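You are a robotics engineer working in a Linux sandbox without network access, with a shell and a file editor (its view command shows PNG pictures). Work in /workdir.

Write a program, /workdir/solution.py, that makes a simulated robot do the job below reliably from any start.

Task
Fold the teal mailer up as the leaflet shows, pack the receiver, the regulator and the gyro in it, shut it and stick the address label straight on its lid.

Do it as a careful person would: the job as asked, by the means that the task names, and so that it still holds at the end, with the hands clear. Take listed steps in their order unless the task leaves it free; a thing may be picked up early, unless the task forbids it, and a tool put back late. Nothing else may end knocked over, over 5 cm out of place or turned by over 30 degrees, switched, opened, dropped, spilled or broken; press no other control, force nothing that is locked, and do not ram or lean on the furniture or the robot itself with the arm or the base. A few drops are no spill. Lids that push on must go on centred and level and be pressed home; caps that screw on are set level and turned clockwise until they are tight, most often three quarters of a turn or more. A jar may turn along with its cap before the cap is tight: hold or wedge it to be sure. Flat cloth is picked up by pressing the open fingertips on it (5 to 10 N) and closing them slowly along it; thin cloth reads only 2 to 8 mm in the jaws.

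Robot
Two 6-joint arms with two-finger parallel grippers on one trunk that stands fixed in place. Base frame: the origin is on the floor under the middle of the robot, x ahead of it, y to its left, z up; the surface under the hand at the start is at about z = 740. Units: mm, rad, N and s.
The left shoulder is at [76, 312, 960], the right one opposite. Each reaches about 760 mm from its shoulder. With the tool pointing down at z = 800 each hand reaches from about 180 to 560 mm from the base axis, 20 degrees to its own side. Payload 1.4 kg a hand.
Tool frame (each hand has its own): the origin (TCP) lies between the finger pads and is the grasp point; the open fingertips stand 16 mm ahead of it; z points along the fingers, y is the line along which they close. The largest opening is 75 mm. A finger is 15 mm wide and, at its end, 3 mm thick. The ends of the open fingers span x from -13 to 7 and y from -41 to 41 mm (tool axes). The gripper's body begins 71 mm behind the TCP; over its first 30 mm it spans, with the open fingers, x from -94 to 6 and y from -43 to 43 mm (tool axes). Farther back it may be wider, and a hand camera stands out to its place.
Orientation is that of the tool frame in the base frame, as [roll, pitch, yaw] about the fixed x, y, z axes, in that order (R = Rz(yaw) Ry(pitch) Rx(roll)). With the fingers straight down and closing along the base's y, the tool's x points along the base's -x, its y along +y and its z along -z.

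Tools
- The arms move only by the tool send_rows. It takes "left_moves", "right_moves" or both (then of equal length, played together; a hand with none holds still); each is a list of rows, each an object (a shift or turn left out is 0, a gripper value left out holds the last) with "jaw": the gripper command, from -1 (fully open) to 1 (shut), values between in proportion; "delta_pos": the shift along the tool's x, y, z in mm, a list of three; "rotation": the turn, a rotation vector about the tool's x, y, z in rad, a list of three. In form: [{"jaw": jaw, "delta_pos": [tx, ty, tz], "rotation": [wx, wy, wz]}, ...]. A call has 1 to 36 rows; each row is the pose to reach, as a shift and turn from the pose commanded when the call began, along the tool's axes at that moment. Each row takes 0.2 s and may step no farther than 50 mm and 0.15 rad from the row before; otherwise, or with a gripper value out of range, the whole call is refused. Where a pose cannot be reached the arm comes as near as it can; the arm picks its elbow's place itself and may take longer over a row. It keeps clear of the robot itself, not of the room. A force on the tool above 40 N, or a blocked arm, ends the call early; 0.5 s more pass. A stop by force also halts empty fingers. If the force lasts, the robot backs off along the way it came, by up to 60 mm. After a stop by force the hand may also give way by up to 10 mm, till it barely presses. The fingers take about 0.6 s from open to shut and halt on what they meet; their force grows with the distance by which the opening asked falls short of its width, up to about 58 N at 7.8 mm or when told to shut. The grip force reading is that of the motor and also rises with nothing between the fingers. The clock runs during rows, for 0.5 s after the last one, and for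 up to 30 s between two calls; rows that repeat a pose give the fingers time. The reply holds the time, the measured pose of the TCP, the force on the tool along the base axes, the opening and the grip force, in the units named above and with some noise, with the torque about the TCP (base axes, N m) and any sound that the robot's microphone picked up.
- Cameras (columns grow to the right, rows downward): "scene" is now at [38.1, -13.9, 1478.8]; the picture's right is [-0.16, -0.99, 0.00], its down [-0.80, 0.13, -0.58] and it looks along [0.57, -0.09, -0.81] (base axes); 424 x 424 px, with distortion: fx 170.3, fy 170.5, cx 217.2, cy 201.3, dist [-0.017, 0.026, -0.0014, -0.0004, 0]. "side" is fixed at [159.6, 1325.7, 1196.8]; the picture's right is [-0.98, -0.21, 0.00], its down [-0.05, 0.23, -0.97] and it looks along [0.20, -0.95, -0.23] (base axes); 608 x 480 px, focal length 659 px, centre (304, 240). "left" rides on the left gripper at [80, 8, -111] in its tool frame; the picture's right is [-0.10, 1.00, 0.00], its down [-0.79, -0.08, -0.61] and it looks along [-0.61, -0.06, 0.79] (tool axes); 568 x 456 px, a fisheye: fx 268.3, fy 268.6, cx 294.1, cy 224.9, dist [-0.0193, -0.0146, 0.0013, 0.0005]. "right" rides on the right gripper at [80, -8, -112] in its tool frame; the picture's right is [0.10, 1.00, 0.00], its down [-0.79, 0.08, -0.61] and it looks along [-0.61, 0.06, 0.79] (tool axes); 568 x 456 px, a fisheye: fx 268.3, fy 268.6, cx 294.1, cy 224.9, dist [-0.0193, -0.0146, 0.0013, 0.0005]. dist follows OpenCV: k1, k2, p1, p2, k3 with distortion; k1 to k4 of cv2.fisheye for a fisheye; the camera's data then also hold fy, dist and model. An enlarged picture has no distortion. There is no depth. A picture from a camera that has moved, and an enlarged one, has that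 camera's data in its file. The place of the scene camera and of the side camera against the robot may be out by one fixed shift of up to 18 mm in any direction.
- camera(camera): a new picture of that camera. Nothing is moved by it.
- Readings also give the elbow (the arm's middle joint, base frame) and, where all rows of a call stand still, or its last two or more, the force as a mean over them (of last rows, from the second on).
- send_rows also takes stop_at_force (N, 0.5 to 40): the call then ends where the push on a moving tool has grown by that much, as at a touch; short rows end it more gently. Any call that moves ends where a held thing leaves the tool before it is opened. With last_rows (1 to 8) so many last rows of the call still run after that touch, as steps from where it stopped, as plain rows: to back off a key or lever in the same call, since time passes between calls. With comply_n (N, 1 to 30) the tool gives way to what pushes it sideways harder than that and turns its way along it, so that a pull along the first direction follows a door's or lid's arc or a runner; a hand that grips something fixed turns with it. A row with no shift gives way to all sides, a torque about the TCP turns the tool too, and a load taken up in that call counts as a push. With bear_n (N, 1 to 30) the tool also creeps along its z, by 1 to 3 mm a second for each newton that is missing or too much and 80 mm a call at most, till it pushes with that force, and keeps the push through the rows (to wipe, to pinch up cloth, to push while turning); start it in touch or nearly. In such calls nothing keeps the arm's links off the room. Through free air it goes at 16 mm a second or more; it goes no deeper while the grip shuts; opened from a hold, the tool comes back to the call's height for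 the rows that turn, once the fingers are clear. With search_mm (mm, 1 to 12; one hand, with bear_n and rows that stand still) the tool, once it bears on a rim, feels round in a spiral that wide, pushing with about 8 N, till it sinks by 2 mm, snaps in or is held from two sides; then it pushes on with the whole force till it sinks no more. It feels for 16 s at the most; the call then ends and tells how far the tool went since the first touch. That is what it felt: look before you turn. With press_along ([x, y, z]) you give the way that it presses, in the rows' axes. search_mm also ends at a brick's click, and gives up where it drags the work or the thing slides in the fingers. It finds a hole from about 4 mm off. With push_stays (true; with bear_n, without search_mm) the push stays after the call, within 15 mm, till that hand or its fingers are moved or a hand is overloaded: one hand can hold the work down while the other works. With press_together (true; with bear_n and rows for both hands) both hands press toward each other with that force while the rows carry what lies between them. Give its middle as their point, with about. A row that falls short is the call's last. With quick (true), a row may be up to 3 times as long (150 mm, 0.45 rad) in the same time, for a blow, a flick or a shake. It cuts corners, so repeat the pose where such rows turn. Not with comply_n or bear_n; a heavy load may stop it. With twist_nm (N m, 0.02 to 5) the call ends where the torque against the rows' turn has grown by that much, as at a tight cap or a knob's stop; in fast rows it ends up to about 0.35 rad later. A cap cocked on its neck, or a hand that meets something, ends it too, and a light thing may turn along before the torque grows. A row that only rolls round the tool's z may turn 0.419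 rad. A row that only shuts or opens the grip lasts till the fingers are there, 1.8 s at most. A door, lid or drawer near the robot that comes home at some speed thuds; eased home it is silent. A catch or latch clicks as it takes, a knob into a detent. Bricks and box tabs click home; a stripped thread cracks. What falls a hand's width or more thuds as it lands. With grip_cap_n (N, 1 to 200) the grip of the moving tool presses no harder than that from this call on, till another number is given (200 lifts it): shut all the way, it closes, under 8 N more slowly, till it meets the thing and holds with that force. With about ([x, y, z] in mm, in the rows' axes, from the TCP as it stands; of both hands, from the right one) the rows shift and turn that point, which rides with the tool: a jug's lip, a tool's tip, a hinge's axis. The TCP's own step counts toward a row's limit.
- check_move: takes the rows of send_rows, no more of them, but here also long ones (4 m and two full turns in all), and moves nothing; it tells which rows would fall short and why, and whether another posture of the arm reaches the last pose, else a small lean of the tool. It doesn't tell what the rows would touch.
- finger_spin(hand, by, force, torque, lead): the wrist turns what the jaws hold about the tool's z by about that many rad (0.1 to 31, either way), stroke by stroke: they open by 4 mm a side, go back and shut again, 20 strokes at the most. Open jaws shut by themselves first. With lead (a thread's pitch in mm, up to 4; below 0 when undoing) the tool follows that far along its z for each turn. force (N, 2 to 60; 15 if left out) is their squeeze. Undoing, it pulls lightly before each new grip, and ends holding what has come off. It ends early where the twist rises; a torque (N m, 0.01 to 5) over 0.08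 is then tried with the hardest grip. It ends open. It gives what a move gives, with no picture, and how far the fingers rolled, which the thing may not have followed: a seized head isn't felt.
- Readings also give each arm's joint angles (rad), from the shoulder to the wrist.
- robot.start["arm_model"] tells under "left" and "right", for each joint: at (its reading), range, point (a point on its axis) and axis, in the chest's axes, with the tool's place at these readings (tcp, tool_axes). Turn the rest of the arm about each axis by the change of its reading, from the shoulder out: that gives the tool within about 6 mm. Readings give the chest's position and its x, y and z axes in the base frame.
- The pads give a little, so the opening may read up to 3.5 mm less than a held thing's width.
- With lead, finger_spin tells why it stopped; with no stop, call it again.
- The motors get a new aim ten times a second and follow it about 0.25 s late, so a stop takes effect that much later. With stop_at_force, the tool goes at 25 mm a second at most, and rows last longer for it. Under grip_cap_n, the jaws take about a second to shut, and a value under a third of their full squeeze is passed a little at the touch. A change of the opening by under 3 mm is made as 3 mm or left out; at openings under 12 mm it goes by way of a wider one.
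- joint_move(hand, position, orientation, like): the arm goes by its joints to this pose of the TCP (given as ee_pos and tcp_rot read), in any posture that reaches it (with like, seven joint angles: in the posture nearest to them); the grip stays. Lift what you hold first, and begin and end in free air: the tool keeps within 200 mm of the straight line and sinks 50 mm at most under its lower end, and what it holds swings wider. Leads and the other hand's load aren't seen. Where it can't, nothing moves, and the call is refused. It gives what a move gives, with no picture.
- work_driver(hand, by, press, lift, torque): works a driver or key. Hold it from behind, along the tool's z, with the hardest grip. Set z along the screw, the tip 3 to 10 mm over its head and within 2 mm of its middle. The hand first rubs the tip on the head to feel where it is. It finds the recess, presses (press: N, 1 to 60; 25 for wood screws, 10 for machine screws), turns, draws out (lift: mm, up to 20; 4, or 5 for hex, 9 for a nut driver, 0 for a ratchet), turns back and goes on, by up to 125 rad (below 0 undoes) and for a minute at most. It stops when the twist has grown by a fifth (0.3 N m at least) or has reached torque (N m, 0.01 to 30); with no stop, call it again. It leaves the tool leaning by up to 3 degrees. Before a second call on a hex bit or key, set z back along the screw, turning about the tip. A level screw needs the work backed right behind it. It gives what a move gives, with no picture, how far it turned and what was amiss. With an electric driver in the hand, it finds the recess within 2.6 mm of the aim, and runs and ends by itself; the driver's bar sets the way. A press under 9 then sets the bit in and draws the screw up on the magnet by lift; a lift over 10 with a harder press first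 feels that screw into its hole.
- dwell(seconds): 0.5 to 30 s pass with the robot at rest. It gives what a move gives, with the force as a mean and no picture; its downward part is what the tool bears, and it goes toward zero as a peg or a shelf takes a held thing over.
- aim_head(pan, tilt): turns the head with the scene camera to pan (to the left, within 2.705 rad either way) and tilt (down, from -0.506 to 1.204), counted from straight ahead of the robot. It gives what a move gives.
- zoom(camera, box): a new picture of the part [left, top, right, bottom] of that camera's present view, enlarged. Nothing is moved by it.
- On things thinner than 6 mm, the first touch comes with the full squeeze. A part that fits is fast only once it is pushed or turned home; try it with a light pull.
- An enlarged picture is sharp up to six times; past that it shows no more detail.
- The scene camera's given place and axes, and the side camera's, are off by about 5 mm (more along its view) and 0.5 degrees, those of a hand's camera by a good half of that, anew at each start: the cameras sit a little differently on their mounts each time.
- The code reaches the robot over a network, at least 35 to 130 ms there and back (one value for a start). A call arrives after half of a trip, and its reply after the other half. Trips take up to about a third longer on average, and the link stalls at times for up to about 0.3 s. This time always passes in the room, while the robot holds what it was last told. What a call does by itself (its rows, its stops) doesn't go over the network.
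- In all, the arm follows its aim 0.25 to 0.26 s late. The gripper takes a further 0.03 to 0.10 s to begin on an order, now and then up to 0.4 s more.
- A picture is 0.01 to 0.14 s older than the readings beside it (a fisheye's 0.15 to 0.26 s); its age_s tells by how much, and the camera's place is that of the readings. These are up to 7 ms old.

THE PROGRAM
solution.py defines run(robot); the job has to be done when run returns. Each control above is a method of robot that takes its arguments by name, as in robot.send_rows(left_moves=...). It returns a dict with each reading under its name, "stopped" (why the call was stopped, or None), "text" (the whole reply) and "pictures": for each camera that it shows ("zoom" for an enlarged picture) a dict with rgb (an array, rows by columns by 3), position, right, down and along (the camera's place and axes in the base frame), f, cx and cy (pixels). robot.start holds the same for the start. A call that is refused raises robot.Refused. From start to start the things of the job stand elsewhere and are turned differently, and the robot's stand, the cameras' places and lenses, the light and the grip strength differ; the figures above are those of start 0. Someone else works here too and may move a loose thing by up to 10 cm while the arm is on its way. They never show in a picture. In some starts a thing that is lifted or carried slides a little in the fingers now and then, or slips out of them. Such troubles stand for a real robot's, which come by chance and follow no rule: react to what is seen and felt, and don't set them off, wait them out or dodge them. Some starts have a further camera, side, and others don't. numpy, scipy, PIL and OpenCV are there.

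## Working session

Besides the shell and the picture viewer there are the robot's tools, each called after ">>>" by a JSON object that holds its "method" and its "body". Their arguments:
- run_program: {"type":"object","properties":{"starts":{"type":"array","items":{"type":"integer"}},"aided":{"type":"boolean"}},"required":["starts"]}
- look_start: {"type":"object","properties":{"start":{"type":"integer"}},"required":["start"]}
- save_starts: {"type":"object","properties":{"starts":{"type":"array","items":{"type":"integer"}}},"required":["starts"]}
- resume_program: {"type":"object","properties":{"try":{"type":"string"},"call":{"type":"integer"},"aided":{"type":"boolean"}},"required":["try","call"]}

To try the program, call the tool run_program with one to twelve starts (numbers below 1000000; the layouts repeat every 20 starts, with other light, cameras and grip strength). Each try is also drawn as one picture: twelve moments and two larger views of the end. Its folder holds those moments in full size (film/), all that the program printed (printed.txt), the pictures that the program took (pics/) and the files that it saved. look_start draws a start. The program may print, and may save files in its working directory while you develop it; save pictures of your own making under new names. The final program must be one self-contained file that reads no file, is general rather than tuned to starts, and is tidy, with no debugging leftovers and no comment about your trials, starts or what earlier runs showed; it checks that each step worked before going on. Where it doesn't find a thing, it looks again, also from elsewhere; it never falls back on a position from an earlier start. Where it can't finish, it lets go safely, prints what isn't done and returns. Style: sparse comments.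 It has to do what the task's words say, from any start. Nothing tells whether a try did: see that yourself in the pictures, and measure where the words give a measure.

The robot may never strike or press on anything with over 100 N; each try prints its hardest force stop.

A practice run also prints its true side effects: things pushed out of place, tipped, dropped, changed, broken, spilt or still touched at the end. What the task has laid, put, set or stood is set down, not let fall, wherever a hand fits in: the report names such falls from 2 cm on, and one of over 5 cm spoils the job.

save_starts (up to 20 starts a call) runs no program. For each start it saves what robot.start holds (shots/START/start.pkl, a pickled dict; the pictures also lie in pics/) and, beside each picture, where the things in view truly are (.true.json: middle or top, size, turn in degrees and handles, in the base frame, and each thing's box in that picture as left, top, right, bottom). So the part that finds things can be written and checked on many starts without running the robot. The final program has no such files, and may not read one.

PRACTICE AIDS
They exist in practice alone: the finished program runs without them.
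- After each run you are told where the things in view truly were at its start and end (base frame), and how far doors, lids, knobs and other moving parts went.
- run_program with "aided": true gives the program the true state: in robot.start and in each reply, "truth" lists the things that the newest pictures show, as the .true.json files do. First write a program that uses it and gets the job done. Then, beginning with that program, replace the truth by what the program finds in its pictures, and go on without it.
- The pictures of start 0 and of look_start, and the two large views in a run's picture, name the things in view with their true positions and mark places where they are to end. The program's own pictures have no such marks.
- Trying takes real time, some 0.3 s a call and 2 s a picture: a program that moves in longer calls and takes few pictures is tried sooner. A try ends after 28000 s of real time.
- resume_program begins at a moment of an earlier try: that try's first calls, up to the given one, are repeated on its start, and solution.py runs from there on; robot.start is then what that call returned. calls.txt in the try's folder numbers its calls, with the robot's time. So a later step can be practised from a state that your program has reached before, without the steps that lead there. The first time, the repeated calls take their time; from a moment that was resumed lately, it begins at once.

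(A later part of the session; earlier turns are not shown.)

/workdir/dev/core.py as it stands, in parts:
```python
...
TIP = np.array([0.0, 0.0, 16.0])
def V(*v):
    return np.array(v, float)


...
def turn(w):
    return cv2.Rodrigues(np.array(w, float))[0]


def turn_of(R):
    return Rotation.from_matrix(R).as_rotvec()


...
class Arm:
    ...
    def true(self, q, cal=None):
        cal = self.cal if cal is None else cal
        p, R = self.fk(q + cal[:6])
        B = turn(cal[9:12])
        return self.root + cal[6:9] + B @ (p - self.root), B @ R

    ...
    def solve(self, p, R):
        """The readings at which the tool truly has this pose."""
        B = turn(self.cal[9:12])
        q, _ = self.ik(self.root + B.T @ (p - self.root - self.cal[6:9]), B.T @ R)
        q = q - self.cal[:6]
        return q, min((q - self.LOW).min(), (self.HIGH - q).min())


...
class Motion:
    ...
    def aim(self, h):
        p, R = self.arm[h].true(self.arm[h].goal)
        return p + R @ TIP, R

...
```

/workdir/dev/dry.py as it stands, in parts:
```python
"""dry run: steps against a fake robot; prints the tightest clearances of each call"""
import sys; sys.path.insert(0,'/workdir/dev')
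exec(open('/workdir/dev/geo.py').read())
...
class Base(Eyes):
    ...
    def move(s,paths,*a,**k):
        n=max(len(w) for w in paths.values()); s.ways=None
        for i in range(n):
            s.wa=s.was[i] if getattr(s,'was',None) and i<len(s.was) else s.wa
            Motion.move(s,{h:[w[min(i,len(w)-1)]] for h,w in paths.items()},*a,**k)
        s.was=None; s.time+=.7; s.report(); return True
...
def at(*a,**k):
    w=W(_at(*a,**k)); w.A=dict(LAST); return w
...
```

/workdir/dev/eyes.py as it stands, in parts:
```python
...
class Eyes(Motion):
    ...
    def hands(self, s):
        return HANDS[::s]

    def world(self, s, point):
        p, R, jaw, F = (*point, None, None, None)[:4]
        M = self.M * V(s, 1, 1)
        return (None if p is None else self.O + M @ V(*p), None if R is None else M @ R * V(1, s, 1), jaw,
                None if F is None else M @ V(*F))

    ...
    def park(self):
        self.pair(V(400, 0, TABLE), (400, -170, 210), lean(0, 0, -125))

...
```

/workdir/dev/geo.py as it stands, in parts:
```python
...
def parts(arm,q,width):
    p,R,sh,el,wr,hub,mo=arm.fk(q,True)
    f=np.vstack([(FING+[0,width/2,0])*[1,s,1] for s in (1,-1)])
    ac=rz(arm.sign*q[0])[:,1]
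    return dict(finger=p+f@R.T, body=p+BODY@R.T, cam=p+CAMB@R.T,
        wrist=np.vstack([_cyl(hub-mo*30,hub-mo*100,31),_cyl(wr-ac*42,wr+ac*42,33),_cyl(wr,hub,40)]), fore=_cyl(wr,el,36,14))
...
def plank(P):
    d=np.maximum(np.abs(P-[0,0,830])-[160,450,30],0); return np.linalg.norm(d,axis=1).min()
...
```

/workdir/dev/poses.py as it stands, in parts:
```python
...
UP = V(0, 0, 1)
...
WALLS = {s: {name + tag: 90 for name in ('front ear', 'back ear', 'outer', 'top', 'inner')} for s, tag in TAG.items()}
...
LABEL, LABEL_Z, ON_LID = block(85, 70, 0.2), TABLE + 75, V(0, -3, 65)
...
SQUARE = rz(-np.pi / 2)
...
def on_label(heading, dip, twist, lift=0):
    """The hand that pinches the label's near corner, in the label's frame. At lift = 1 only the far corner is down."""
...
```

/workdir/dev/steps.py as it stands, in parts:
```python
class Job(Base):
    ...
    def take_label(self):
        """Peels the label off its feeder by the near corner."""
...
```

```bash
cd /workdir && sed -n '376,716p' dev/steps.py
```

```text
    def spot(self, cam, colour, shape, centre, reach, turns=range(0, 180, 10), rise=1):
        """Looks for a solid of one colour around a place. Gives where it stands and how it is turned, or None."""
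        place = lambda x: (centre + shift + x[:3], rz(spin + x[3]))
        for pale in (None, colour):
            shift, spin, score = search(sort_colours(cam, pale), colour, [shape + centre], centre, reach, turns, 2)
            x, _, agree, share = fit(cam, colour, lambda x: [place(x)[0] + shape @ place(x)[1].T], (4 + rise, 4 + rise, rise, 0.15), 6 + rise / 2)
            print('  spot', colour, place(x)[0], np.degrees(spin + x[3]).round(1), round(score, 2), agree, round(share, 2))  #D
            if score > 0.5 and agree > 15 and share > 0.6:
                return place(x)

    def seek(self, colour, shape, z, near, **extra):
        """Looks around a likely place first, then all over the table, then with the hands' cameras."""
        side = np.sign(near[1] - 1)
        for x, y, reach in ((*near[:2], 130), (450, 300 * side, 260), (450, 0, 260), (450, -300 * side, 260)):
            found = self.spot(self.scene_view(V(x, y, z), reach + 50), colour, shape, V(x, y, z), reach, **extra)
            if found:
                return found
        for y in (330, 150):
            self.pair(V(400, 0, TABLE), (y, -20, 200), lean(-0.2, 0.4, -90))
            self.wait(0.5)
            for h, s in SIGN.items():
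                found = self.spot(self.hand_view(h), colour, shape, V(420, -s * (y - 30), z), 220, **extra)
                if found:
                    return found

    def pick(self, name, p, P, blind):
        """Takes a part across its width, the fingers leaning as they have to in the box. Gives the side and the lean."""
        colour, size, _ = PARTS[name]
        s = -1 if p[1] > self.O[1] - 60 else 1
        h = self.hands(s)[0]

        def toll(flip, pitch, roll):
            R = P @ rz(np.radians(flip)) @ rx(np.radians(roll)) @ ry(-np.radians(pitch)) @ ori(-UP, (-1, 0, 0))
            ease = min(self.arm[h].ease(p + UP * z, R) for z in (0, 60))
            return (abs(pitch - 31) / 7) ** 1.5 + (abs(roll) / 6) ** 1.5 + max(21 - ease, 0) ** 2 / 6, pitch, R.tolist()
        for _ in range(4):
            _, pitch, R = min(toll(*o) for o in product((0, 180), range(-11, 46, 7), range(-18, 19, 6)))
            self.move({h: [(self.aim(h)[0] * V(1, 1, 0) + UP * (TABLE + 110),)]})
            self.travel({h: (p + UP * 70, V(*R), jaw_for(size[1] + 26))})
            self.move({h: [(p + UP * 36,)]})
            self.settle(h)
            self.wait(0.5)
            found = self.spot(self.hand_view(h), colour, block(*size), p, 120, rise=7) or (blind and (p - 4 * UP, P))
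            if not found:
                return None
            (p, P), before = found, (p, P)
            spin = (turn_of(P @ before[1].T)[2] + np.pi / 2) % np.pi - np.pi / 2
            if np.linalg.norm(p - before[0]) < 20 and abs(spin) < 0.2:
                break
        self.move({h: [(p + UP * 24, rz(spin) @ V(*R)), (p + UP * 4,)]}, speed=40)
        self.move({h: [at(jaw=SHUT)] + [at()] * 4}, grip_cap_n=15 if pitch > 15 else 8)
        self.st(s, ('grip', pitch))  #D
        if abs(self.width(h) - size[1]) < 5 and self.move({h: [(p + UP * 45,)]}, speed=100):
            self.carrier = h
            return s, pitch
        self.move({h: [at(jaw=jaw_for(size[1] + 26)), at(), at(), (p + UP * 110,)]}, grip_cap_n=200)

    def put(self, name, s, pitch):
        _, size, x = PARTS[name]
        x, y = s * x, -1 if pitch > 15 else -6
        R, h = lean(x / 370, 0.6 if pitch > 15 else 0.5, -90), self.hands(s)[0]
        holds = lambda: self.width(h) > size[1] - 6
        if self.fly(s, at((270, -15, 60), R)) and self.go(s, [at((165, -20, 60)), at((150, -15, 100))]) and holds():
            self.locate()
            self.settle(h)
            if self.go(s, [at((x, -12, 100)), at((x, y, 60)), at((x, y, 26))], speed=100) and holds():
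                self.go(s, [at((x, y, 7)), at(F=-3 * UP)], speed=18)
        self.st(s, 'down')  #D
        self.carrier = None
        self.go(s, [at(F=FREE), at(jaw=jaw_for(size[1] + 7)), at(), at()], grip_cap_n=200)
        tip = self.tip(s)
        self.go(s, [at(tip + UP * 23), at(V(tip[0], tip[1] - 11, max(tip[2] + 23, 100)))], speed=70)
        self.go(s, at(*ASIDE))

    def packed(self, p):
        return (np.abs(self.M.T @ (p - self.O)) < (72, 42, 20)).all()

    def pack(self, name, near):
        colour, size, x = PARTS[name]
        found = near
        for attempt in range(5):
            held = found and self.pick(name, *found, attempt > 1)
            if held:
                self.put(name, *held)
                place = self.O + self.M @ V(x, 0, CARD)
                found = self.spot(self.scene_view(place, 140), colour, block(*size), place, 60)
                if found and self.packed(found[0]):
                    return
            self.park()
            found = self.seek(colour, block(*size), TABLE + 4, (found or near or [self.O])[0])
            need(found, f'the {name} is not in sight')
            if self.packed(found[0]):
                return
        raise Stuck(f'the {name} is not in the mailer')

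    def pack_all(self):
        self.park()
        places = {name: self.seek(colour, block(*size), TABLE + 4, V(450, 300, 0)) for name, (colour, size, _) in PARTS.items()}
        for name, place in places.items():
            if not (place and self.packed(place[0])):
                self.pack(name, place)
        self.locate()

    def twist_wing(self, s):
        """Pinches a wing and twists it forward."""
        def grip(w, out=0, jaw=None):
            Q, c = fold({'back': BACK, 'wing+': w})['wing+']
            R = Q @ rz(np.radians(38)) @ ori((-1, 0, 0), (0, -1, 0))
            return at(Q @ V(114, 178, CARD / 2) + c - out * R[:, 2], R, jaw)
        self.go(s, [at((200, 20, 170), lean(-1.2, 0.2, -15)), grip(0, 60, OPEN)])
        self.go(s, [grip(0), at(jaw=SHUT), at(), at()], speed=90, grip_cap_n=20)
        self.st(s, 'pinch')  #D
        need(self.pinches(s), 'the wing was missed')
        self.go(s, [grip(w) for w in np.linspace(0, 113, 8)[1:]])
        self.wait(2)
        self.st(s, 'over')  #D
        self.go(s, [grip(w) for w in (95, 78, 60)] + [at(jaw=jaw_for(30)), at(), grip(60, 60)], grip_cap_n=200)
        self.st(s, 'free')  #D

    def squeeze_wing(self, s):
        """Folds a wing flat against the lid, so that it stays square to it."""
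        R = lean(-3, 0, 0)
        fork = lambda x, near, far, F=FREE: at((x, (near + far) / 2, 113), R, jaw_for(far - near), F)
        self.go(s, [at((150, 40, 150), R, jaw_for(56)), fork(118, 24, 80)])
        self.go(s, [fork(100, 24, 80), fork(85, 24, 78, (-2.5, 0, 0)), fork(72, 25, 68, (-3, 0, 0)), fork(58, 30, 64, (-1.5, 0, 0))], speed=35)
        self.st(s, 'swept')  #D
        self.go(s, [fork(53, 38, 61), at((51, 57, 113), jaw=SHUT), at(), at()], speed=35, grip_cap_n=8)
        self.wait(3)
        self.st(s, 'over')  #D
        folded_flat = self.width(self.hands(s)[0]) > 4.5
        self.go(s, [fork(53, 30, 66), fork(70, 15, 72), fork(110, 15, 75), at((170, 30, 150), lean(-1.5, 0.1, -10))], speed=80, grip_cap_n=200)
        self.st(s, 'free')  #D
        need(folded_flat, 'the wing did not fold')

    def fold_tuck(self, s):
        """Pinches the tuck flap from the side and rolls it forward."""
        def grip(t, lid=-3, F=FREE, out=0):
            Q, c = fold({'back': BACK, 'lid': lid, 'tuck': t})['tuck']
            R = Q @ rz(np.radians(26)) @ ori((-1, 0, 0), (0, -1, 0))
            return at(Q @ V(58, TUCK + 33, CARD / 2) + c - out * R[:, 2], R, F=F)
        self.go(s, [at((180, 30, 200), lean(-1.15, 0.1, -10), OPEN), grip(0, out=60)])
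        self.go(s, [grip(0), at(jaw=SHUT), at(), at()], speed=90, grip_cap_n=20)
        self.st(s, 'pinch')  #D
        need(self.pinches(s), 'the tuck flap was missed')
        self.go(s, [grip(t, -t / 5.5, (0, 0.4 + t / 130, -t / 60)) for t in np.linspace(0, 99, 9)[1:]])
        self.wait(2)
        self.st(s, 'over')  #D
        self.go(s, [grip(78, -9, (0, 0.5, 0)), grip(55), at(jaw=jaw_for(24)), at(), grip(55, out=60)], grip_cap_n=200)
        self.st(s, 'free')  #D

    def flatten_tuck(self, s):
        """Lays the fingers' sloping edge across the tuck flap's end and bears it down against the lid."""
        def bear(t, load=1, lift=0):
            R = lean(*blend(t, (122, 146, 172), [(-0.9, 0, -122), (-0.7, 0.2, -112), (-0.4, 0.5, -96)]))
            edge = R @ V(-0.66, 0, -0.75)
            way = unit(V(0, edge[2], -edge[1]))
            end = folded('tuck', (np.interp(t, (90, 140), (20, 0)), 285, 0), {'back': 90, 'lid': np.interp(t, (90, 135, 170), (0, -10, -14)), 'tuck': t})
            return at(end - np.interp(t, (100, 150), (20, 10)) * edge - corner(R, way) - lift * way, R, SHUT, load * np.interp(t, (50, 95), (0, 4)) * way)
        self.go(s, [at(bear(50, lift=14)[0] + V(60, 0, 20), bear(50)[1], SHUT), bear(50, lift=14)])
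        self.settle(self.hands(s)[0])
        self.go(s, [bear(t) for t in (50, 65, 80, 95, 110, 128)], speed=45)
        self.wait(2)
        self.st(s, 'over')  #D
        self.go(s, [bear(100, 0.5), bear(75, 0), bear(60, 0, 18), at(bear(60, 0, 18)[0] + V(90, 0, 20))], speed=100)
        self.st(s, 'free')  #D

    def hold_side(self, s):
        """The holding hand nudges a side wall, takes its top corner between the fingertips and bears on it."""
        R = rx(0.2) @ lean(1.1, 0, -90)
        self.fly(s, hold=at((-150, 5, 120), R, jaw_for(22)))
        self.unmoved()
        self.go(s, hold=at((-100, 5, 66)))
        self.settle(self.hands(s)[1])
        self.go(s, hold=[at((-85, 5, 66)), at((-85, 5, 64), jaw=jaw_for(10.5)), at(), at()], speed=20)
        self.st(s, 'beside', True)  #D
        self.go(s, hold=[at((-85, 5, 59)), at(F=(2, 0, -20))], speed=15)
        self.st(s, 'holds', True)  #D
        x, _, z = self.felt(s, 1)
        need(z > 50, 'the side wall was missed')
        self.O = self.O + self.M[:, 0] * s * (x + SIDE - 2)

    def straddle(self, lid, tuck, width=42, tilt=None):
        """One fingertip bends the tuck flap, the other bears on the lid; with a tilt given, only the one on the lid."""
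        (P, a), (Q, b) = (fold({'back': 90, 'lid': lid, 'tuck': tuck})[n] for n in ('lid', 'tuck'))
        B = rx(np.radians(tilt or lid - 20))
        bend = 0 if tilt else 0.113 * (tuck - 65)
        push = (np.interp(lid, (3, 17, 35), (60, 310, 245)) - bend * (42 + 109 * cosd(tuck))) / 77 * (width < 45 or tilt is not None)
        tip = P @ V(0, TUCK - 32, 0) + a + B @ V(0, -width / 2, 2) if tilt else Q @ V(0, TUCK + 42, 0) + b + B @ V(0, width / 2, 4) - 6 * UP
        return at(tip, B @ lean(-np.interp(lid, (45, 65), (0.9, 0.65)), 0, 0), jaw_for(width), bend * Q[:, 2] + push * P[:, 2])

    def shut_lid(self, s):
        straddle, rest = self.straddle, max(self.angles['lid'], 0)
        start = straddle(rest, 65, 56)
        self.fly(s, at(start[0] + V(70, 0, 40), start[1], start[2]))
        self.go(s, at(start[0] + V(5, 0, 20)))
        self.settle(self.hands(s)[0])
        self.st(s, 'astride', True)  #D
        self.go(s, [start, straddle(rest * 1.25 + 5, 82, 56), straddle(rest * 1.25 + 5, 100, 56), straddle(rest, 116, 56)], speed=30)
        self.st(s, 'bent', True)  #D
        for way in ((rest + 3, 17, 34), (51,), (59, 66)):
            need(np.linalg.norm(self.tip(s) - self.felt(s)) < 24, 'the tuck flap slipped')
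            self.go(s, [straddle(a, 116) for a in way if a > rest], speed=35)
            self.st(s, way, True)  #D
        self.go(s, straddle(72, 103, 44, 24), at(F=(2, 0, -20)), speed=35)
        self.st(s, 'rolled', True)  #D
        self.go(s, straddle(77, 100, 62, 14), at(F=(2, 0, -20)), speed=35)
        self.st(s, 'opened', True)  #D
        self.go(s, [straddle(90, 90, 66, 8), at(F=-10 * UP), at(), at()], speed=35)
        self.st(s, 'pressed', True)  #D
        self.go(s, [at(F=FREE), at((20, -55, 120))], [at(F=FREE), at((-130, 0, 110))], speed=60)
        self.st(s, 'free')  #D

    def fold_flaps(self, s):
        """Folds the wing on one side, and after the second wing the tuck flap."""
        self.hold_front(s)
        if not -15 < self.O[1] < 70 or abs(self.O[0] - self.depth) > 30 or abs(self.M[0, 0]) > 0.15:
            self.shift(s, max(0, self.right + 300))
            self.locate()
        wing = 'wing' + TAG[s]
        if self.angles.get(wing, 0) < 35:
            self.twist_wing(s)
            self.angles[wing] = 63
        if self.angles[wing] < 90:
            self.squeeze_wing(s)
            self.angles[wing] = 98
        if s < 0:
            if 'tuck' not in self.angles:
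                self.fold_tuck(s)
                self.angles['tuck'] = 57
            self.flatten_tuck(s)
            self.angles.update(tuck=65, lid=0)
        self.go(s, at(*ASIDE))
        self.let_go(s)
        self.locate(*['lid'] * (s < 0))
        self.st(s, 'located')  #D

    def lid_angle(self):
        """How far the lid is shut, as a hand sees it from the side."""
        self.fly(1, at(*BESIDE, SHUT))
        self.wait(0.5)
        cam, fits = self.hand_view('right'), []
        for a in range(0, 91, 15):
            shape = lambda x: mailer(self.O + V(*x[:2], 0), self.M, {**self.angles, 'lid': a + x[2], 'tuck': 65 if a < 90 else 88})
            x, _, agree, share = fit(cam, 'teal', shape, (3, 3, 6), 12)
            fits.append((agree * share ** 4, a + x[2]))
        print('  lid', V(*fits).round().astype(int).tolist())  #D
        return max(fits)[1]

    def close_lid(self):
        rest = self.lid_angle()
        if rest < 84:
            self.angles.update(lid=rest, tuck=65)
            self.hold_side(1)
            self.shut_lid(1)
            self.pair(self.O, *ASIDE)
            self.angles['lid'] = self.lid_angle()
            self.st(1, 'looked')  #D
            need(self.angles['lid'] > 84, 'the lid does not stay shut')
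        self.angles.update(lid=91, tuck=88, back=90)
        self.locate()

    def label_grasp(self, p, L):
        """The side, the heading and the two tilts with which a hand best takes the label and lays it on."""
        def toll(s, O, M, heading, tilt, shifts):
            arm, M, (tip, R) = self.arm[self.hands(s)[0]], M * V(s, 1, 1), on_label(heading, *tilt)
            ease = min(arm.ease(O + M @ (tip + d), M @ R * V(1, s, 1)) for d in shifts)
            beyond = p[1] - min(k[1] for k in arm.fk(arm.solve(O + M @ tip, M @ R * V(1, s, 1))[0], True)[4:6])
            return max(19 - ease, 0) ** 2 / 20 + np.hypot(tilt[0] - 10, tilt[1] - 10) / 9 + max(beyond - 130, 0) ** 2 / 300, tilt

        def clear(tip, R):
            return (tip + np.vstack([FINGER, FINGER * V(1, -1, 1)]) @ R.T)[:, 2].min() > 1
        plans = []
        for s, heading in product((1, -1), range(10, 81, 10)):
            way = 32 * V(sind(heading), -cosd(heading), -0.2), -6 * UP, PEEL[-1]
            take = min(toll(s, p, L, heading, tilt, way) for tilt in product(range(10, 51, 8), range(0, 31, 10)))
            lay = min(toll(s, self.O, self.M, heading, tilt, ON_LID + V((0, 0, 0), (-20, 0, 45), (27, -14, 18)))
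                      for tilt in product(range(5, 26, 5), range(15, 41, 5)) if clear(*on_label(heading, *tilt)))
            plans.append((take[0] + lay[0] + abs(heading - 35) / 30, s, heading, take[1], lay[1]))
        print('label', min(plans))  #D
        return min(plans)[1:]

    def take_label(self):
        """Peels the label off its feeder by the near corner."""
        found = self.seek('white', LABEL, LABEL_Z, V(350, -380, 0), turns=UPRIGHT)
        need(found, 'the label is not in sight')
        s, heading, take, lay = self.label_grasp(*found)
        box, h, (tip, R) = (self.O, self.M), self.hands(s)[0], on_label(heading, *take)
        low = V(*tip[:2], 1.5)
        start = low - 32 * unit(R[:, 2] * V(1, 1, 0))
        try:
            self.O, self.M = found
            self.fly(s, at(start + 60 * UP, R, jaw_for(40)))
            self.wait(0.5)
            self.O, self.M = self.spot(self.hand_view(h), 'white', LABEL, found[0], 120, UPRIGHT, 2) or found
            print('truth', self.T['address label']['centre'], self.T['address label']['yaw']) if self.T else 0  #D
            need(np.linalg.norm(self.O - found[0]) < 16, 'the label has been moved')
            self.go(s, at(start, R))
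            self.settle(h)
            self.go(s, at(low), speed=40)
            self.go(s, [at(jaw=jaw_for(14)), at(), at(), at(tip - 2 * UP), at(), at(jaw=SHUT), at(), at()], grip_cap_n=20)
            self.lab(s, 'label')  #D
            self.go(s, [at(tip + d) for d in PEEL], speed=25)
            self.lab(s, 'peeled')  #D
        finally:
            self.O, self.M = box
        left = self.spot(self.scene_view(found[0], 130), 'white', LABEL, found[0], 8, UPRIGHT)
        need(not left or np.linalg.norm(left[0] - found[0]) > 12, 'the label was missed')
        return s, heading, lay

    def lay_label(self, s, heading, tilt):
        """Lays the label down from its far corner, and pins it while the jaws let go."""
        def hold(lift, up=0):
            tip, R = on_label(heading, *tilt, lift)
            return at(tip + ON_LID + up * UP, R)
        h = self.hands(s)[0]
        self.move({h: [at(self.aim(h)[0] + 45 * UP)]})
        self.fly(s, hold(1, 65))
        self.fly(s, hold=at((-150, 30, 150), DAB, SHUT))
        self.locate()
        self.go(s, hold(1, 30))
        self.settle(h)
        self.go(s, hold(1, 12), speed=60)
        self.lab(s, 'over'); self.mark()  #D
        self.go(s, [hold(lift) for lift in np.linspace(1, 0, 5)], speed=15)
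        self.lab(s, 'laid')  #D
        self.go(s, hold=[at((-5, 10, 100)), at((-5, 10, 76))])
        self.go(s, hold=[at((-5, 10, 65)), at(F=-8 * UP)], speed=15)
        out = self.tip(s) + on_label(0, *tilt)[1] @ V(-32, 0, -15)
        self.go(s, [at(jaw=jaw_for(12)), at(), at(), at(out)], speed=20, grip_cap_n=200)
        self.lab(s, 'out')  #D
        self.go(s, at(out + V(50, 20, 35)), [at(F=FREE), self.off(s, 90)])
        self.fly(s, at(*ASIDE, SHUT))
        return s

    def label_on_lid(self):
        self.park()
        self.locate()
        centre = self.O + self.M @ ON_LID
        return self.spot(self.scene_view(centre, 140), 'white', LABEL, centre, 60, UPRIGHT)

    def stick_label(self):
```

```bash
cd /workdir && cat dev/poses.py dev/eyes.py dev/e.py dev/devlib.py; cat mk o f
```

```text
# ---------------------------------------------------------------- the job
# Steps are written for the right hand at work and the left one holding; s = -1 mirrors them.

SHUT, OPEN = 1.0, -1.0
UP = V(0, 0, 1)
FREE = (0, 0, 0)
BACK = 88
TAG = {1: '+', -1: '-'}
WALLS = {s: {name + tag: 90 for name in ('front ear', 'back ear', 'outer', 'top', 'inner')} for s, tag in TAG.items()}
# colour, size and place along the mailer
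PARTS = {'receiver': ('green', (56, 34, 16), 0), 'regulator': ('blue', (52, 32, 18), -48), 'gyro': ('yellow', (42, 30, 16), 48)}
LABEL, LABEL_Z, ON_LID = block(85, 70, 0.2), TABLE + 75, V(0, -3, 65)
UPRIGHT = range(-140, -39, 5)
PEEL = V((-1, 0, 7), (-3, -1, 14), (-6, -2, 24), (-10, -4, 38), (-10, -15, 60))


def finger_edges():
    back = np.arange(0, 72, 2.0)
    slope, thick = np.interp(back, (0, 48, 59, 69), (-6, -48, -60, -94)), np.interp(back, (0, 28, 76), (3, 7, 25))
    return np.vstack([np.stack([x + 0 * back, y, -back], 1) for x in (slope, 6.5) for y in (thick, 0 * back)])


FINGER = finger_edges()


def jaw_for(width):
    return 1 - width / 37.5


def at(p=None, R=None, jaw=None, F=None):
    return p, R, jaw, F


def lean(x, y, heading):
    """Fingers down and leaning toward x and y, the camera on the side given in degrees."""
    return ori((x, y, -1), (cosd(heading), sind(heading), 0))


SQUARE = rz(-np.pi / 2)
PRY, PIN, HOLD, DRAG = lean(-0.09, 0.2, -90), lean(0.45, 0.35, -142), lean(0.35, 0, 188), lean(-0.6, 0.25, -15)
ASIDE = V(230, -40, 170), lean(-0.3, 0.2, -60)
BESIDE = V(195, -5, 100), lean(-1.6, 0.3, -105)
ASTRIDE, DAB = lean(-0.05, 0.58, -90), lean(0.6, -0.1, 180)
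PINCH = V(-56, -58.3, 38), lean(0.75, 0.05, 180)


def mirrored(point):
    p, R, jaw, F = point
    flip = V(-1, 1, 1)
    return (None if p is None else flip * p, None if R is None else flip[:, None] * R * V(1, -1, 1), jaw, None if F is None else flip * F)


def corner(R, way):
    """From the middle of the shut fingertips to their corner that lies farthest this way."""
    return R @ (np.tanh(8 * (R.T @ V(*way))) * V(6.5, 3, 0))


def blend(x, keys, values):
    return V(*[np.interp(x, keys, column) for column in np.transpose(values)])


def behind(panel, point, angles, R, force=0.0):
    """The shut fingers just touching a panel's outer face, their tips at this point of it."""
    Q, t = fold(angles)[panel]
    P = np.vstack([FINGER, FINGER * V(1, -1, 1)]) @ R.T @ Q + V(*point, 0)
    outline = np.array(PANELS[panel][3], np.float32)
    depth = max(z for x, y, z in P if cv2.pointPolygonTest(outline, (x, y), True) > -1)
    return at(Q @ V(*point, -depth) + t, R, SHUT, force * Q[:, 2])


def on_label(heading, dip, twist, lift=0):
    """The hand that pinches the label's near corner, in the label's frame. At lift = 1 only the far corner is down."""
    A, B = rx(-np.radians(dip)), ry(-np.radians(twist))
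    sheet = ry(-np.radians(twist + 8) * lift) @ (V(52.5, 0, 0) + rx(-np.radians(dip + 2) * lift) @ V(0, -45, 0))
    tip = V(-42.5, 35, 0) + sheet + B @ (V(21, 0, 0) + A @ V(0, -12, 0))
    return tip, B @ A @ rz(np.radians(heading)) @ ori((0, 1, 0), (-1, 0, 0))


class Stuck(Exception):
    pass


def need(done, trouble):
    if not done:
        raise Stuck(trouble)


VIEWS = [((140, -30, 190), (0, 0.6, -125)), ((140, 100, 190), (-1.6, 0.2, -160)), ((140, 40, 150), (-1.6, 0.6, -90)),
         ((80, 40, 150), (-1.6, 0.6, 15)), ((80, 100, 120), (-1, -0.15, 15)), ((140, 100, 45), (0, 0.2, -55)),
         ((140, -30, 45), (0, -0.15, -55)), ((110, 30, 45), (-0.3, 0.55, -90))]


class Eyes(Motion):
    """Keeps track of the mailer (O, M, angles) and moves the hands in its frame."""

    def __init__(self, robot):
        super().__init__(robot)
        self.O, self.M, self.angles = V(400, 0, TABLE), SQUARE, {}
        self.head, self.scene, self.mount = np.zeros(6), None, {}
        for h, arm in self.arm.items():
            cam, (p, R) = camera_of(robot.start['pictures'][h]), arm.read
            self.mount[h] = R.T @ (cam['p'] - p), R.T @ cam['R']

    def hands(self, s):
        return HANDS[::s]

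    def world(self, s, point):
        p, R, jaw, F = (*point, None, None, None)[:4]
        M = self.M * V(s, 1, 1)
        return (None if p is None else self.O + M @ V(*p), None if R is None else M @ R * V(1, s, 1), jaw,
                None if F is None else M @ V(*F))

    def go(self, s, work=None, hold=None, speed=180.0, rate=0.65, **extra):
        paths = {h: [self.world(s, w) for w in (way if isinstance(way, list) else [way])]
                 for h, way in zip(self.hands(s), (work, hold)) if way is not None}
        return self.unhindered(self.move(paths, speed, rate, **extra))

    def fly(self, s, work=None, hold=None):
        return self.unhindered(self.travel({h: self.world(s, w)[:3] for h, w in zip(self.hands(s), (work, hold)) if w is not None}))

    def unhindered(self, done):
        stop = self.reply['stopped']
        need(not stop or 'left the tool' in stop, 'a hand ran into something')
        return done

    def pair(self, spot, p, R):
        """Both hands go to mirrored poses about a spot on the table."""
        self.travel({h: (spot + SQUARE @ (V(s, 1, 1) * p), SQUARE * V(s, 1, 1) @ R * V(1, s, 1), SHUT) for h, s in SIGN.items()})

    def park(self):
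        self.pair(V(400, 0, TABLE), (400, -170, 210), lean(0, 0, -125))

    def tip(self, s, k=0):
        """Where the working (k = 0) or the holding hand's fingertips are meant to be."""
        return V(s, 1, 1) * (self.M.T @ (self.aim(self.hands(s)[k])[0] - self.O))

    def felt(self, s, k=0):
        """Where they are."""
        return V(s, 1, 1) * (self.M.T @ (self.pose(self.hands(s)[k])[0] - self.O))

    def pinches(self, s, k=0):
        return 1.2 < self.width(self.hands(s)[k]) < 8

    def wait(self, seconds):
        self.call('dwell', seconds=seconds)

    def hand_view(self, h):
        cam = camera_of(self.call('camera', camera=h)['pictures'][h])
        p, R = self.arm[h].eye(self.arm[h].q)
        return sort_colours({**cam, 'p': p + R @ self.mount[h][0], 'R': R @ self.mount[h][1]})

    def scene_view(self, centre=None, half=None):
        """The head's whole picture, or an enlarged one of the place around a point."""
        if centre is None:
            cam = camera_of(self.call('camera', camera='scene')['pictures']['scene'])
            self.scene = {**cam, 'rgb': None, 'size': cam['rgb'].shape[1::-1]}
        else:
            half = min(half * self.scene['f'] / np.linalg.norm(centre - self.scene['p']), min(self.scene['size']) / 2 - 1)
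            u = np.clip(project(self.scene, centre), half, V(*self.scene['size']) - half)
            cam = camera_of(self.call('zoom', camera='scene', box=[*(u - half).tolist(), *(u + half).tolist()])['pictures']['zoom'])
        return sort_colours({**cam, 'p': cam['p'] + self.head[:3], 'R': turn(self.head[3:]) @ cam['R']})

    def fit_flat(self, cam):
        O, M = self.O, self.M
        x, _, agree, share = fit(cam, 'teal', lambda x: mailer(O + V(*x[:2], 0), rz(x[2]) @ M, {}), (15, 15, 0.1), 14)
        return (O + V(*x[:2], 0), rz(x[2]) @ M) if agree > 100 and share > 0.8 else None

    def find_blank(self):
        cam = self.scene_view()
        self.O, self.M = V(380, 0, TABLE), SQUARE
        shift, spin, _ = search(cam, 'teal', mailer(self.O, self.M, {}), self.O, 280, range(-180, 180, 4), 5)
        self.O, self.M = self.O + shift, rz(spin) @ self.M
        cam = self.scene_view(self.O + 80 * self.M[:, 1], 330)
        found = self.fit_flat(cam)
        if found:
            self.O, self.M = found
            return cam

    def gauge(self, h, first):
        """Where a hand stands against the flat blank, by its camera, and how sure that is."""
        cam, arm, blank = self.hand_view(h), self.arm[h], mailer(self.O, self.M, {})
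        p, R = arm.eye(arm.q)
        x, doubt, agree, share = fit(cam, 'teal', lambda x: [p + x[:3] + (P - p) @ turn(x[3:]).T for P in blank],
                                     [12] * 3 + [0.06] * 3, 36 if first else 24)
        if not (agree > 100 and share > 0.8): print(h, x[:3], np.degrees(x[3:]), agree, round(share, 2), np.sqrt(np.diag(doubt))[:3])  #D
        if agree > 100 and share > 0.8:
            back = self.M.T @ turn(-x[3:])
            weight = np.linalg.cholesky(np.linalg.inv(doubt + np.diag([0.7 ** 2] * 3 + [0.003 ** 2] * 3))).T
            return h, arm.q, self.M.T @ (p - self.O) - back @ x[:3], back @ R, weight

    def adjust(self, views, O, M):
        """Fits both arms' errors and the blank's place to all that the hands saw. Gives the worst misfit."""
        spread = np.r_[Arm.SPREAD, Arm.SPREAD, 15, 15, 0.03]
        cals = lambda x: dict(zip(HANDS, x[:36].reshape(2, 18) + Arm.USUAL))

        def misfit(x):
            out, cal, origin, axes = [x / spread], cals(x), O + V(*x[36:38], 0), rz(x[38]) @ M
            for h, q, p, R, weight in views:
                at_p, at_R = self.arm[h].eye(q, cal[h])
                out.append(weight @ np.r_[origin + axes @ p - at_p, turn_of(axes @ R @ at_R.T)])
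            return np.concatenate(out)
        best = least_squares(misfit, np.zeros(39), x_scale=spread, max_nfev=5)
        for h, cal in cals(best.x).items():
            self.arm[h].cal = cal
        self.O, self.M = O + V(*best.x[36:38], 0), rz(best.x[38]) @ M
        return np.abs(best.fun[39:]).max()

    def calibrate(self):
        """Learns the true places of both hands and of the head's camera from the flat blank."""
        self.head = np.zeros(6)
        self.park()
        overview = self.find_blank()
        if not overview:
            return False
        O, M, views = self.O, self.M, []
        spot = V(np.clip(O[0] + 50, 340, 420), np.clip(O[1], -45, 45), TABLE)
        for k, (p, R) in enumerate(VIEWS):
            self.pair(spot, p, lean(*R))
            self.wait(0.5)
            views += filter(None, [self.gauge(h, k < 2) for h in HANDS])
            worst = self.adjust(views, O, M)
        if worst > 5 or min(sum(v[0] == h for v in views) for h in HANDS) < len(VIEWS) - 2:
            return False
        blank, eye = mailer(self.O, self.M, {}), overview['p']
        x, _, agree, share = fit(overview, 'teal', lambda x: [eye + (P - eye - x[:3]) @ turn(x[3:]) for P in blank], [10] * 3 + [0.01] * 3, 26)
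        self.head = x
        print('head', x[:3], np.degrees(x[3:]), agree, share, 'worst', worst)  #D
        return agree > 100 and share > 0.8

    def locate(self, *creases):
        """Finds the mailer anew, with the angles of these creases, and tells how far it had moved."""
        def model(x):
            return mailer(O + V(*x[:2], 0), rz(x[2]) @ M, {**self.angles, **angles(x)})

        def angles(x):
            return {name: self.angles.get(name, 0) + a for name, a in zip(creases, x[3:])}
        for look in ('near', 'wide', *HANDS):
            O, M = self.O, self.M
            if look == 'wide':
                shift, spin, _ = search(self.scene_view(O, 420), 'teal', mailer(O, M, self.angles), O, 130, range(-45, 46, 3), 4)
                O, M = O + shift, rz(spin) @ M
            cam = self.hand_view(look) if look in HANDS else self.scene_view(O + M @ V(0, 70, 30), 290)
            x, _, agree, share = fit(cam, 'teal', model, (10, 10, 0.06, *[10] * len(creases)), 18)
            print('  locate', look, x[:2], np.degrees(x[2]).round(1), {k: round(a) for k, a in angles(x).items()}, agree, round(share, 2))  #D
            if agree > 50 and share > 0.72:
                O, M = O + V(*x[:2], 0), rz(x[2]) @ M
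                moved = np.linalg.norm(O - self.O) + 200 * np.linalg.norm(turn_of(M @ self.M.T))
                self.O, self.M, self.angles = O, M, {**self.angles, **angles(x)}
                return moved
        raise Stuck('the mailer is not in sight')

    def survey(self):
        """Notes which parts of the table other things take up."""
        cam = self.scene_view(V(400, 0, TABLE), 540)
        self.edge = min(P[..., 0].min() for P in mailer(self.O, self.M, {}))
        grid = np.stack(np.meshgrid(np.arange(self.edge + 10, 800, 5), np.arange(-520, 520, 5), TABLE), -1)[:, :, 0]
        taken = ~np.isin(sample(cam['kinds'], project(cam, grid)), (KIND['table'], KIND['teal']))
        self.taken = grid[cv2.morphologyEx(np.uint8(taken), cv2.MORPH_OPEN, np.ones((3, 3), np.uint8)) > 0]

    def make_room(self):
        """Notes the free table's bounds to the right and left, and how far ahead the mailer can be folded."""
        x, y, _ = self.taken.T
        beside, ahead = y[np.abs(x - 400) < 80], x[(np.abs(y - self.O[1]) < 90) & (x > self.O[0])]
        self.right, self.left = beside[beside < self.O[1] - 80].max(initial=-480), beside[beside > self.O[1] + 80].min(initial=480)
        self.depth = np.clip(ahead.min(initial=800) - 215, 370, 400)
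        print('corridor', self.right, self.left, self.depth)  #D

    def ease(self, s, work=(), hold=()):
        return [self.arm[h].ease(*self.world(s, w)[:2]) for h, way in zip(self.hands(s), (work, hold)) for w in way]

def run(robot):
    import sys
    out, sys.stdout = sys.stdout, open('out.txt', 'w', buffering=1)
    b = Job(robot)
    try:
        for k, (name, step) in enumerate(b.plan()):
            if k >= getattr(b, 'first', 0):
                print('STAGE', k); step(); print('clock', b.reply['clock']); b.first = k + 1; b.mark()
    except Exception as e:
        import traceback; traceback.print_exc(file=sys.stdout); print(k, repr(e), file=out)
        if isinstance(e, Stuck): b.withdraw()
    b.save(); sys.stdout.close(); sys.stdout = out
import pickle, base64
np.set_printoptions(precision=1, suppress=True, linewidth=200)
SHORT = {'front wall':'F','back wall':'B','lid':'L','right outer wall':'Ro','right wall top':'Rt','right inner wall':'Ri','left outer wall':'Lo','left wall top':'Lt','left inner wall':'Li','right front ear':'Rfe','left front ear':'Lfe','right back ear':'Rbe','left back ear':'Lbe','right lid wing':'Rw','left lid wing':'Lw','tuck flap':'T'}
class Base(Eyes):
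    def __init__(s, robot):
        s.log = []; s.T = {}; s.n = 0
        (Motion if STATE else Eyes).__init__(s, robot)
        if STATE:
            st = pickle.loads(base64.b64decode(STATE))
            for h in HANDS: s.arm[h].__dict__.update(st['arm'][h])
            s.__dict__.update(st['vars'])
    def mark(s):
        pickle.dump(dict(arm={h: s.arm[h].__dict__ for h in HANDS}, vars={k: v for k, v in s.__dict__.items() if k not in ('log', 'robot', 'arm', 'reply')}), open(f'state{s.n}.pkl', 'wb')); print('MARK', s.n)
    def note(s, r):
        for t in r.get('truth', []): s.T[t['name'].replace('teal mailer ', '')] = t
        return super().note(r)
    def call(s, name, **k):
        r = super().call(name, **k); s.n += 1; s.log.append((name, k, r))
        e = ' | '.join(l for l in r['text'].split('\n') if not l.startswith(('left_', 'right_', 'clock', 'chest', 'head', 'left joints allow', 'right joints allow', 'stops so far')))
        if e and name not in ('zoom', 'camera'): print(f'[{s.n}]  !', e[:250])
        return r
    def frame(s):
        m = s.T['teal mailer']; s.O = V(m['centre'][0], m['centre'][1], 740); s.M = rz(np.radians(m['yaw']))
    def st(s, sd, tag='', both=False, only=False):
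        tr = {t['name'].replace('teal mailer ', ''): t for t in s.reply.get('truth', [])}
        m = tr.get('teal mailer'); S = V(sd,1,1); I = lambda v: ','.join(f'{x:.0f}' for x in np.round(v)+0.)
        mm = '' if m is None else f"box {I(s.M.T@(V(*m['centre'])-s.O))} {m['yaw']-np.degrees(np.arctan2(s.M[1,0], s.M[0,0])):.0f}" + (f" t{m['tilt']}" if m['tilt'] else '')
        o = ''
        for h in HANDS[::sd][:1+both-only]:
            o += f" {h[0]} {I(S*(s.M.T@(s.pose(h)[0]-s.O)))} d {I(S*(s.M.T@(s.aim(h)[0]-s.pose(h)[0])))} F {I(S*(s.M.T@V(*s.reply[h+'_force'])))}" + (f" w{s.width(h):.0f}" if s.width(h) > 1 else '')
        print(f'[{s.n}]', tag, o, mm, ' '.join(f"{SHORT.get(n, n)}={t['now']:.0f}" for n, t in tr.items() if 'now' in t and abs(t['now']) > 1.5))
    def lk(s, cam, P, half): return s.scene_view(s.O+s.M@V(*P), half)
    def see(s, sd, tag): s.lk('scene', (0, 70, 30), 290); s.st(sd, tag)
    def lab(s, sd, tag):
        s.lk('scene', (0, 0, 70), 110); t = s.T['address label']; m = s.T['teal mailer']; s.st(sd, tag, True)
        print('   label', rz(-np.radians(m['yaw']))@(V(*t['centre'])-m['centre']), t['yaw']-m['yaw'], t['tilt'], t['foot_top_z'])
    def cam(s, c): return s.call('camera', camera=c)
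    def save(s): s.mark(); pickle.dump(s.log, open('log.pkl', 'wb'))
#!/bin/bash
# mk exp.py [run call [start]]
cd /workdir; { cat dev/core.py dev/box.py dev/sight.py dev/poses.py dev/eyes.py; if [ -n "$2" ]; then echo "STATE = '$(base64 -w0 runs/$(printf %03d $2)_start${4:-*}/state$3.pkl)'"; else echo "STATE = None"; fi; cat dev/devlib.py dev/steps.py $1; } > solution.py; python3 -m py_compile solution.py
#!/bin/bash
cat /workdir/runs/$(printf %03d $1)_start${2:-*}/out.txt | sed -E 's/ (Lfe|Rfe|Lbe|Rbe|Lo|Ro)=(89|90)//g; s/ [LR][ti]=(8[5-9]|9[0-5])//g; s/ [LR]w=9[6-9]//g; s/ [FB]=(8[89]|9[01])//g; s/np.float64//g' | cut -c1-${W:-170}
#!/bin/bash
W=400 ./sh "$@" | sed -E 's/ (Lfe|Rfe|Lbe|Rbe|Lo|Ro)=(89|90)//g; s/ [LR][ti]=(8[5-9]|9[0-5])//g; s/ [LR]w=9[6-9]//g' | cut -c1-${W:-170}
```

```bash
cd /workdir && cat > /tmp/t2.py <<'E'
import sys; sys.path.insert(0,'/workdir/dev')
from dry import *
import io,contextlib
for n in range(20):
    b=Job(n); b.verbose=False; b.O,b.M=V(385,0,740),SQUARE; b.A={**WALLS[1],**WALLS[-1],'front':90,'back':90,'lid':90,'tuck':90,'wing+':98,'wing-':98}
    with contextlib.redirect_stdout(io.StringIO()): b.park(); s,hd,lay=b.take_label()
    h=b.hands(s)[0]; A=b.arm[h]; b.move({h:[at(b.aim(h)[0]+45*UP)]}); q0=A.goal; p0,R0_=b.aim(h)
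    tip,R=on_label(hd,*lay,1); p1,R1=b.world(s,at(tip+ON_LID+65*UP,R))[:2]; q1=A.solve(p1-R1@TIP,R1)[0]
    t0,R0=on_label(hd,0,0)
    def rep(poses):
        o=[];m=[];pl=[];qs=[]
        for p,R in poses:
            C=(V((-42,35,-14),(42,35,-3),(-42,-35,-10))-t0)@R0*V(1,s,1)@R.T+p; o.append(round(C[:,2].min()-815)); q,mm=A.solve(p-R@TIP,R); m.append(np.degrees(mm)); qs.append(q)
            pl.append(plank(np.vstack(list(parts(A,q,0).values()))))
        return f'{min(o):4d} {min(m):4.0f} {min(pl):4.0f} {np.degrees(np.abs(np.diff(qs,axis=0)).max()):3.0f} |'
    J=[]
    for q in np.linspace(q0,q1,21):
        p,R=A.true(q); J.append((p+R@TIP,R))
    T=np.linspace(0,1,21); w=turn_of(R0_.T@R1)
    lifted=[(V(*p[:2],max(p[2],p0[2]+(p1[2]-p0[2])*t)),R) for (p,R),t in zip(J,T)]
    sl=[(V(*p[:2],p0[2]+(p1[2]-p0[2])*t),R0_@turn(w*t)) for (p,R),t in zip(J,T)]
    straight=[(p0+(p1-p0)*t,R0_@turn(w*t)) for t in T]
    bow=[(p0+(p1-p0)*t+V(50,0,0)*np.sin(np.pi*t),R0_@turn(w*t)) for t in T]
    print(n,s,hd,rep(J),rep(lifted),rep(sl),rep(straight),rep(bow),p0.round(),np.degrees(q0).round(),np.degrees(q1).round())
E
python3 /tmp/t2.py
```

```text
0 -1 50   50   28   84   4 |   50   28   84   4 |   50   28   84   5 |   50   26   84  10 |   50   27   84   8 | [ 326. -403.  926.] [ 65.  67.  55. -17.  87.  90.] [ 34.  -1. 141. -15.  81.  85.]
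1 -1 70   47   26   97   3 |   49   26   97   3 |   50   26   97   3 |   50   26   97   6 |   50   26   97   5 | [ 244. -317.  934.] [68. 41. 82.  1. 84. 92.] [ 21.  14. 142. -35.  47.  70.]
2 -1 70   44   20   83   3 |   48   20   83   3 |   50   20   83   4 |   50   20   82   6 |   50   20   83   6 | [ 213. -338.  934.] [74. 43. 80.  2. 93. 98.] [ 21.  14. 142. -35.  47.  70.]
3 -1 80   50   33   90   2 |   50   33   90   2 |   50   33   90   2 |   50   33   90   4 |   50   33   90   3 | [ 248. -275.  926.] [ 56.  51.  89. -32.  41.  85.] [ 19.  19. 134. -23.  36.  63.]
4 1 30  -37   26  109   6 |   29   26  110   7 |   50   26  109   7 |   50   14   98  10 |   50   21  105   8 | [ 292. -483.  930.] [-69.  16. 114.  56.  35.   1.] [ 50.  -3. 137.  -6. 116.  92.]
5 1 10  -57   19   82   6 |   26   19   82   7 |   50   19   82  18 |   50    3   81  11 |   50   11   82  14 | [ 363. -515.  931.] [-62.  24. 109.  36.  21.  -6.] [ 60.   4. 141. -17. 143.  99.]
6 1 10  -60   19   82   6 |   22   19   82   8 |   49   19   82   8 |   49   11   82  10 |   49   17   82   9 | [ 299. -438.  932.] [-58.  10. 114.  60.  43. -10.] [ 60.   4. 141. -17. 143.  99.]
7 -1 70   44   19   82   3 |   48   19   82   3 |   50   19   82   4 |   50   19   82   7 |   50   19   82   6 | [ 215. -346.  934.] [74. 44. 77.  3. 95. 99.] [ 21.  14. 142. -35.  47.  70.]
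8 -1 70   50   28   90   4 |   50   28   90   4 |   50   28   90   4 |   50   28   90   9 |   50   28   90   7 | [ 297. -380.  926.] [ 62.  65.  60. -21.  67.  90.] [ 21.  14. 142. -35.  47.  70.]
9 -1 60   50   25  110   3 |   50   25  110   3 |   50   25  110   3 |   50   25  110   4 |   50   25  110   3 | [ 396. -279.  926.] [ 55.  49.  92. -37.  87.  93.] [ 25.   7. 147. -36.  61.  78.]
10 1 60    5   28  110   4 |   42   28  110   6 |   50   28  110   5 |   50   17  110   6 |   50   25  110   6 | [ 331. -447.  932.] [-61.  12. 123.  41.  30.  18.] [ 25.   7. 147. -36.  61.  78.]
11 -1 80   36   20  121   3 |   47   20  121   4 |   50   20  121   5 |   50   20  117   8 |   50   20  121   7 | [ 319. -352.  932.] [67. 53. 64.  5. 97. 98.] [ 19.  19. 134. -23.  36.  63.]
12 -1 80   39   17  113   4 |   49   17  113   4 |   50   17  113   4 |   50   17  113  10 |   50   17  113   8 | [ 400. -375.  926.] [ 63.  67.  58. -23. 104. 101.] [ 19.  19. 134. -23.  36.  63.]
13 -1 60   50   28   94   3 |   50   28   94   3 |   50   28   94   3 |   50   28   94   6 |   50   28   94   4 | [ 316. -320.  926.] [ 57.  54.  80. -29.  63.  87.] [ 25.   7. 147. -36.  61.  78.]
14 1 10  -20   19   82   6 |   37   19   82   6 |   50   19   82  10 |   50    2   82   9 |   50   11   82   8 | [ 377. -458.  927.] [-56.  10. 137.  -7.  26.  37.] [ 60.   4. 141. -17. 143.  99.]
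15 -1 70   46   25   85   3 |   49   25   85   3 |   50   25   85   3 |   50   25   85   5 |   50   25   85   4 | [ 218. -312.  934.] [70. 38. 87. -1. 86. 93.] [ 21.  14. 142. -35.  47.  70.]
16 1 60  -16   25   91   5 |   38   25   93   8 |   50   25   93   6 |   50   16   88   8 |   50   24   91   7 | [ 266. -447.  934.] [-69.  10. 119.  63.  36. -17.] [ 25.   7. 147. -36.  61.  78.]
17 1 30  -30   26  112   6 |   31   26  112   6 |   50   26  112   8 |   50   15  110   9 |   50   22  112   8 | [ 316. -477.  932.] [-64.  14. 115.  50.  32.  -5.] [ 50.  -3. 137.  -6. 116.  92.]
18 -1 80   36   19  121   4 |   47   19  121   4 |   50   19  121   5 |   50   19  117   9 |   50   19  121   8 | [ 318. -364.  932.] [67. 56. 58.  7. 98. 99.] [ 19.  19. 134. -23.  36.  63.]
19 -1 80   38   24  100   3 |   48   24  100   3 |   50   24  100   3 |   50   24  100   6 |   50   24  100   5 | [ 266. -328.  932.] [68. 44. 81. -3. 90. 94.] [ 19.  19. 134. -23.  36.  63.]
```

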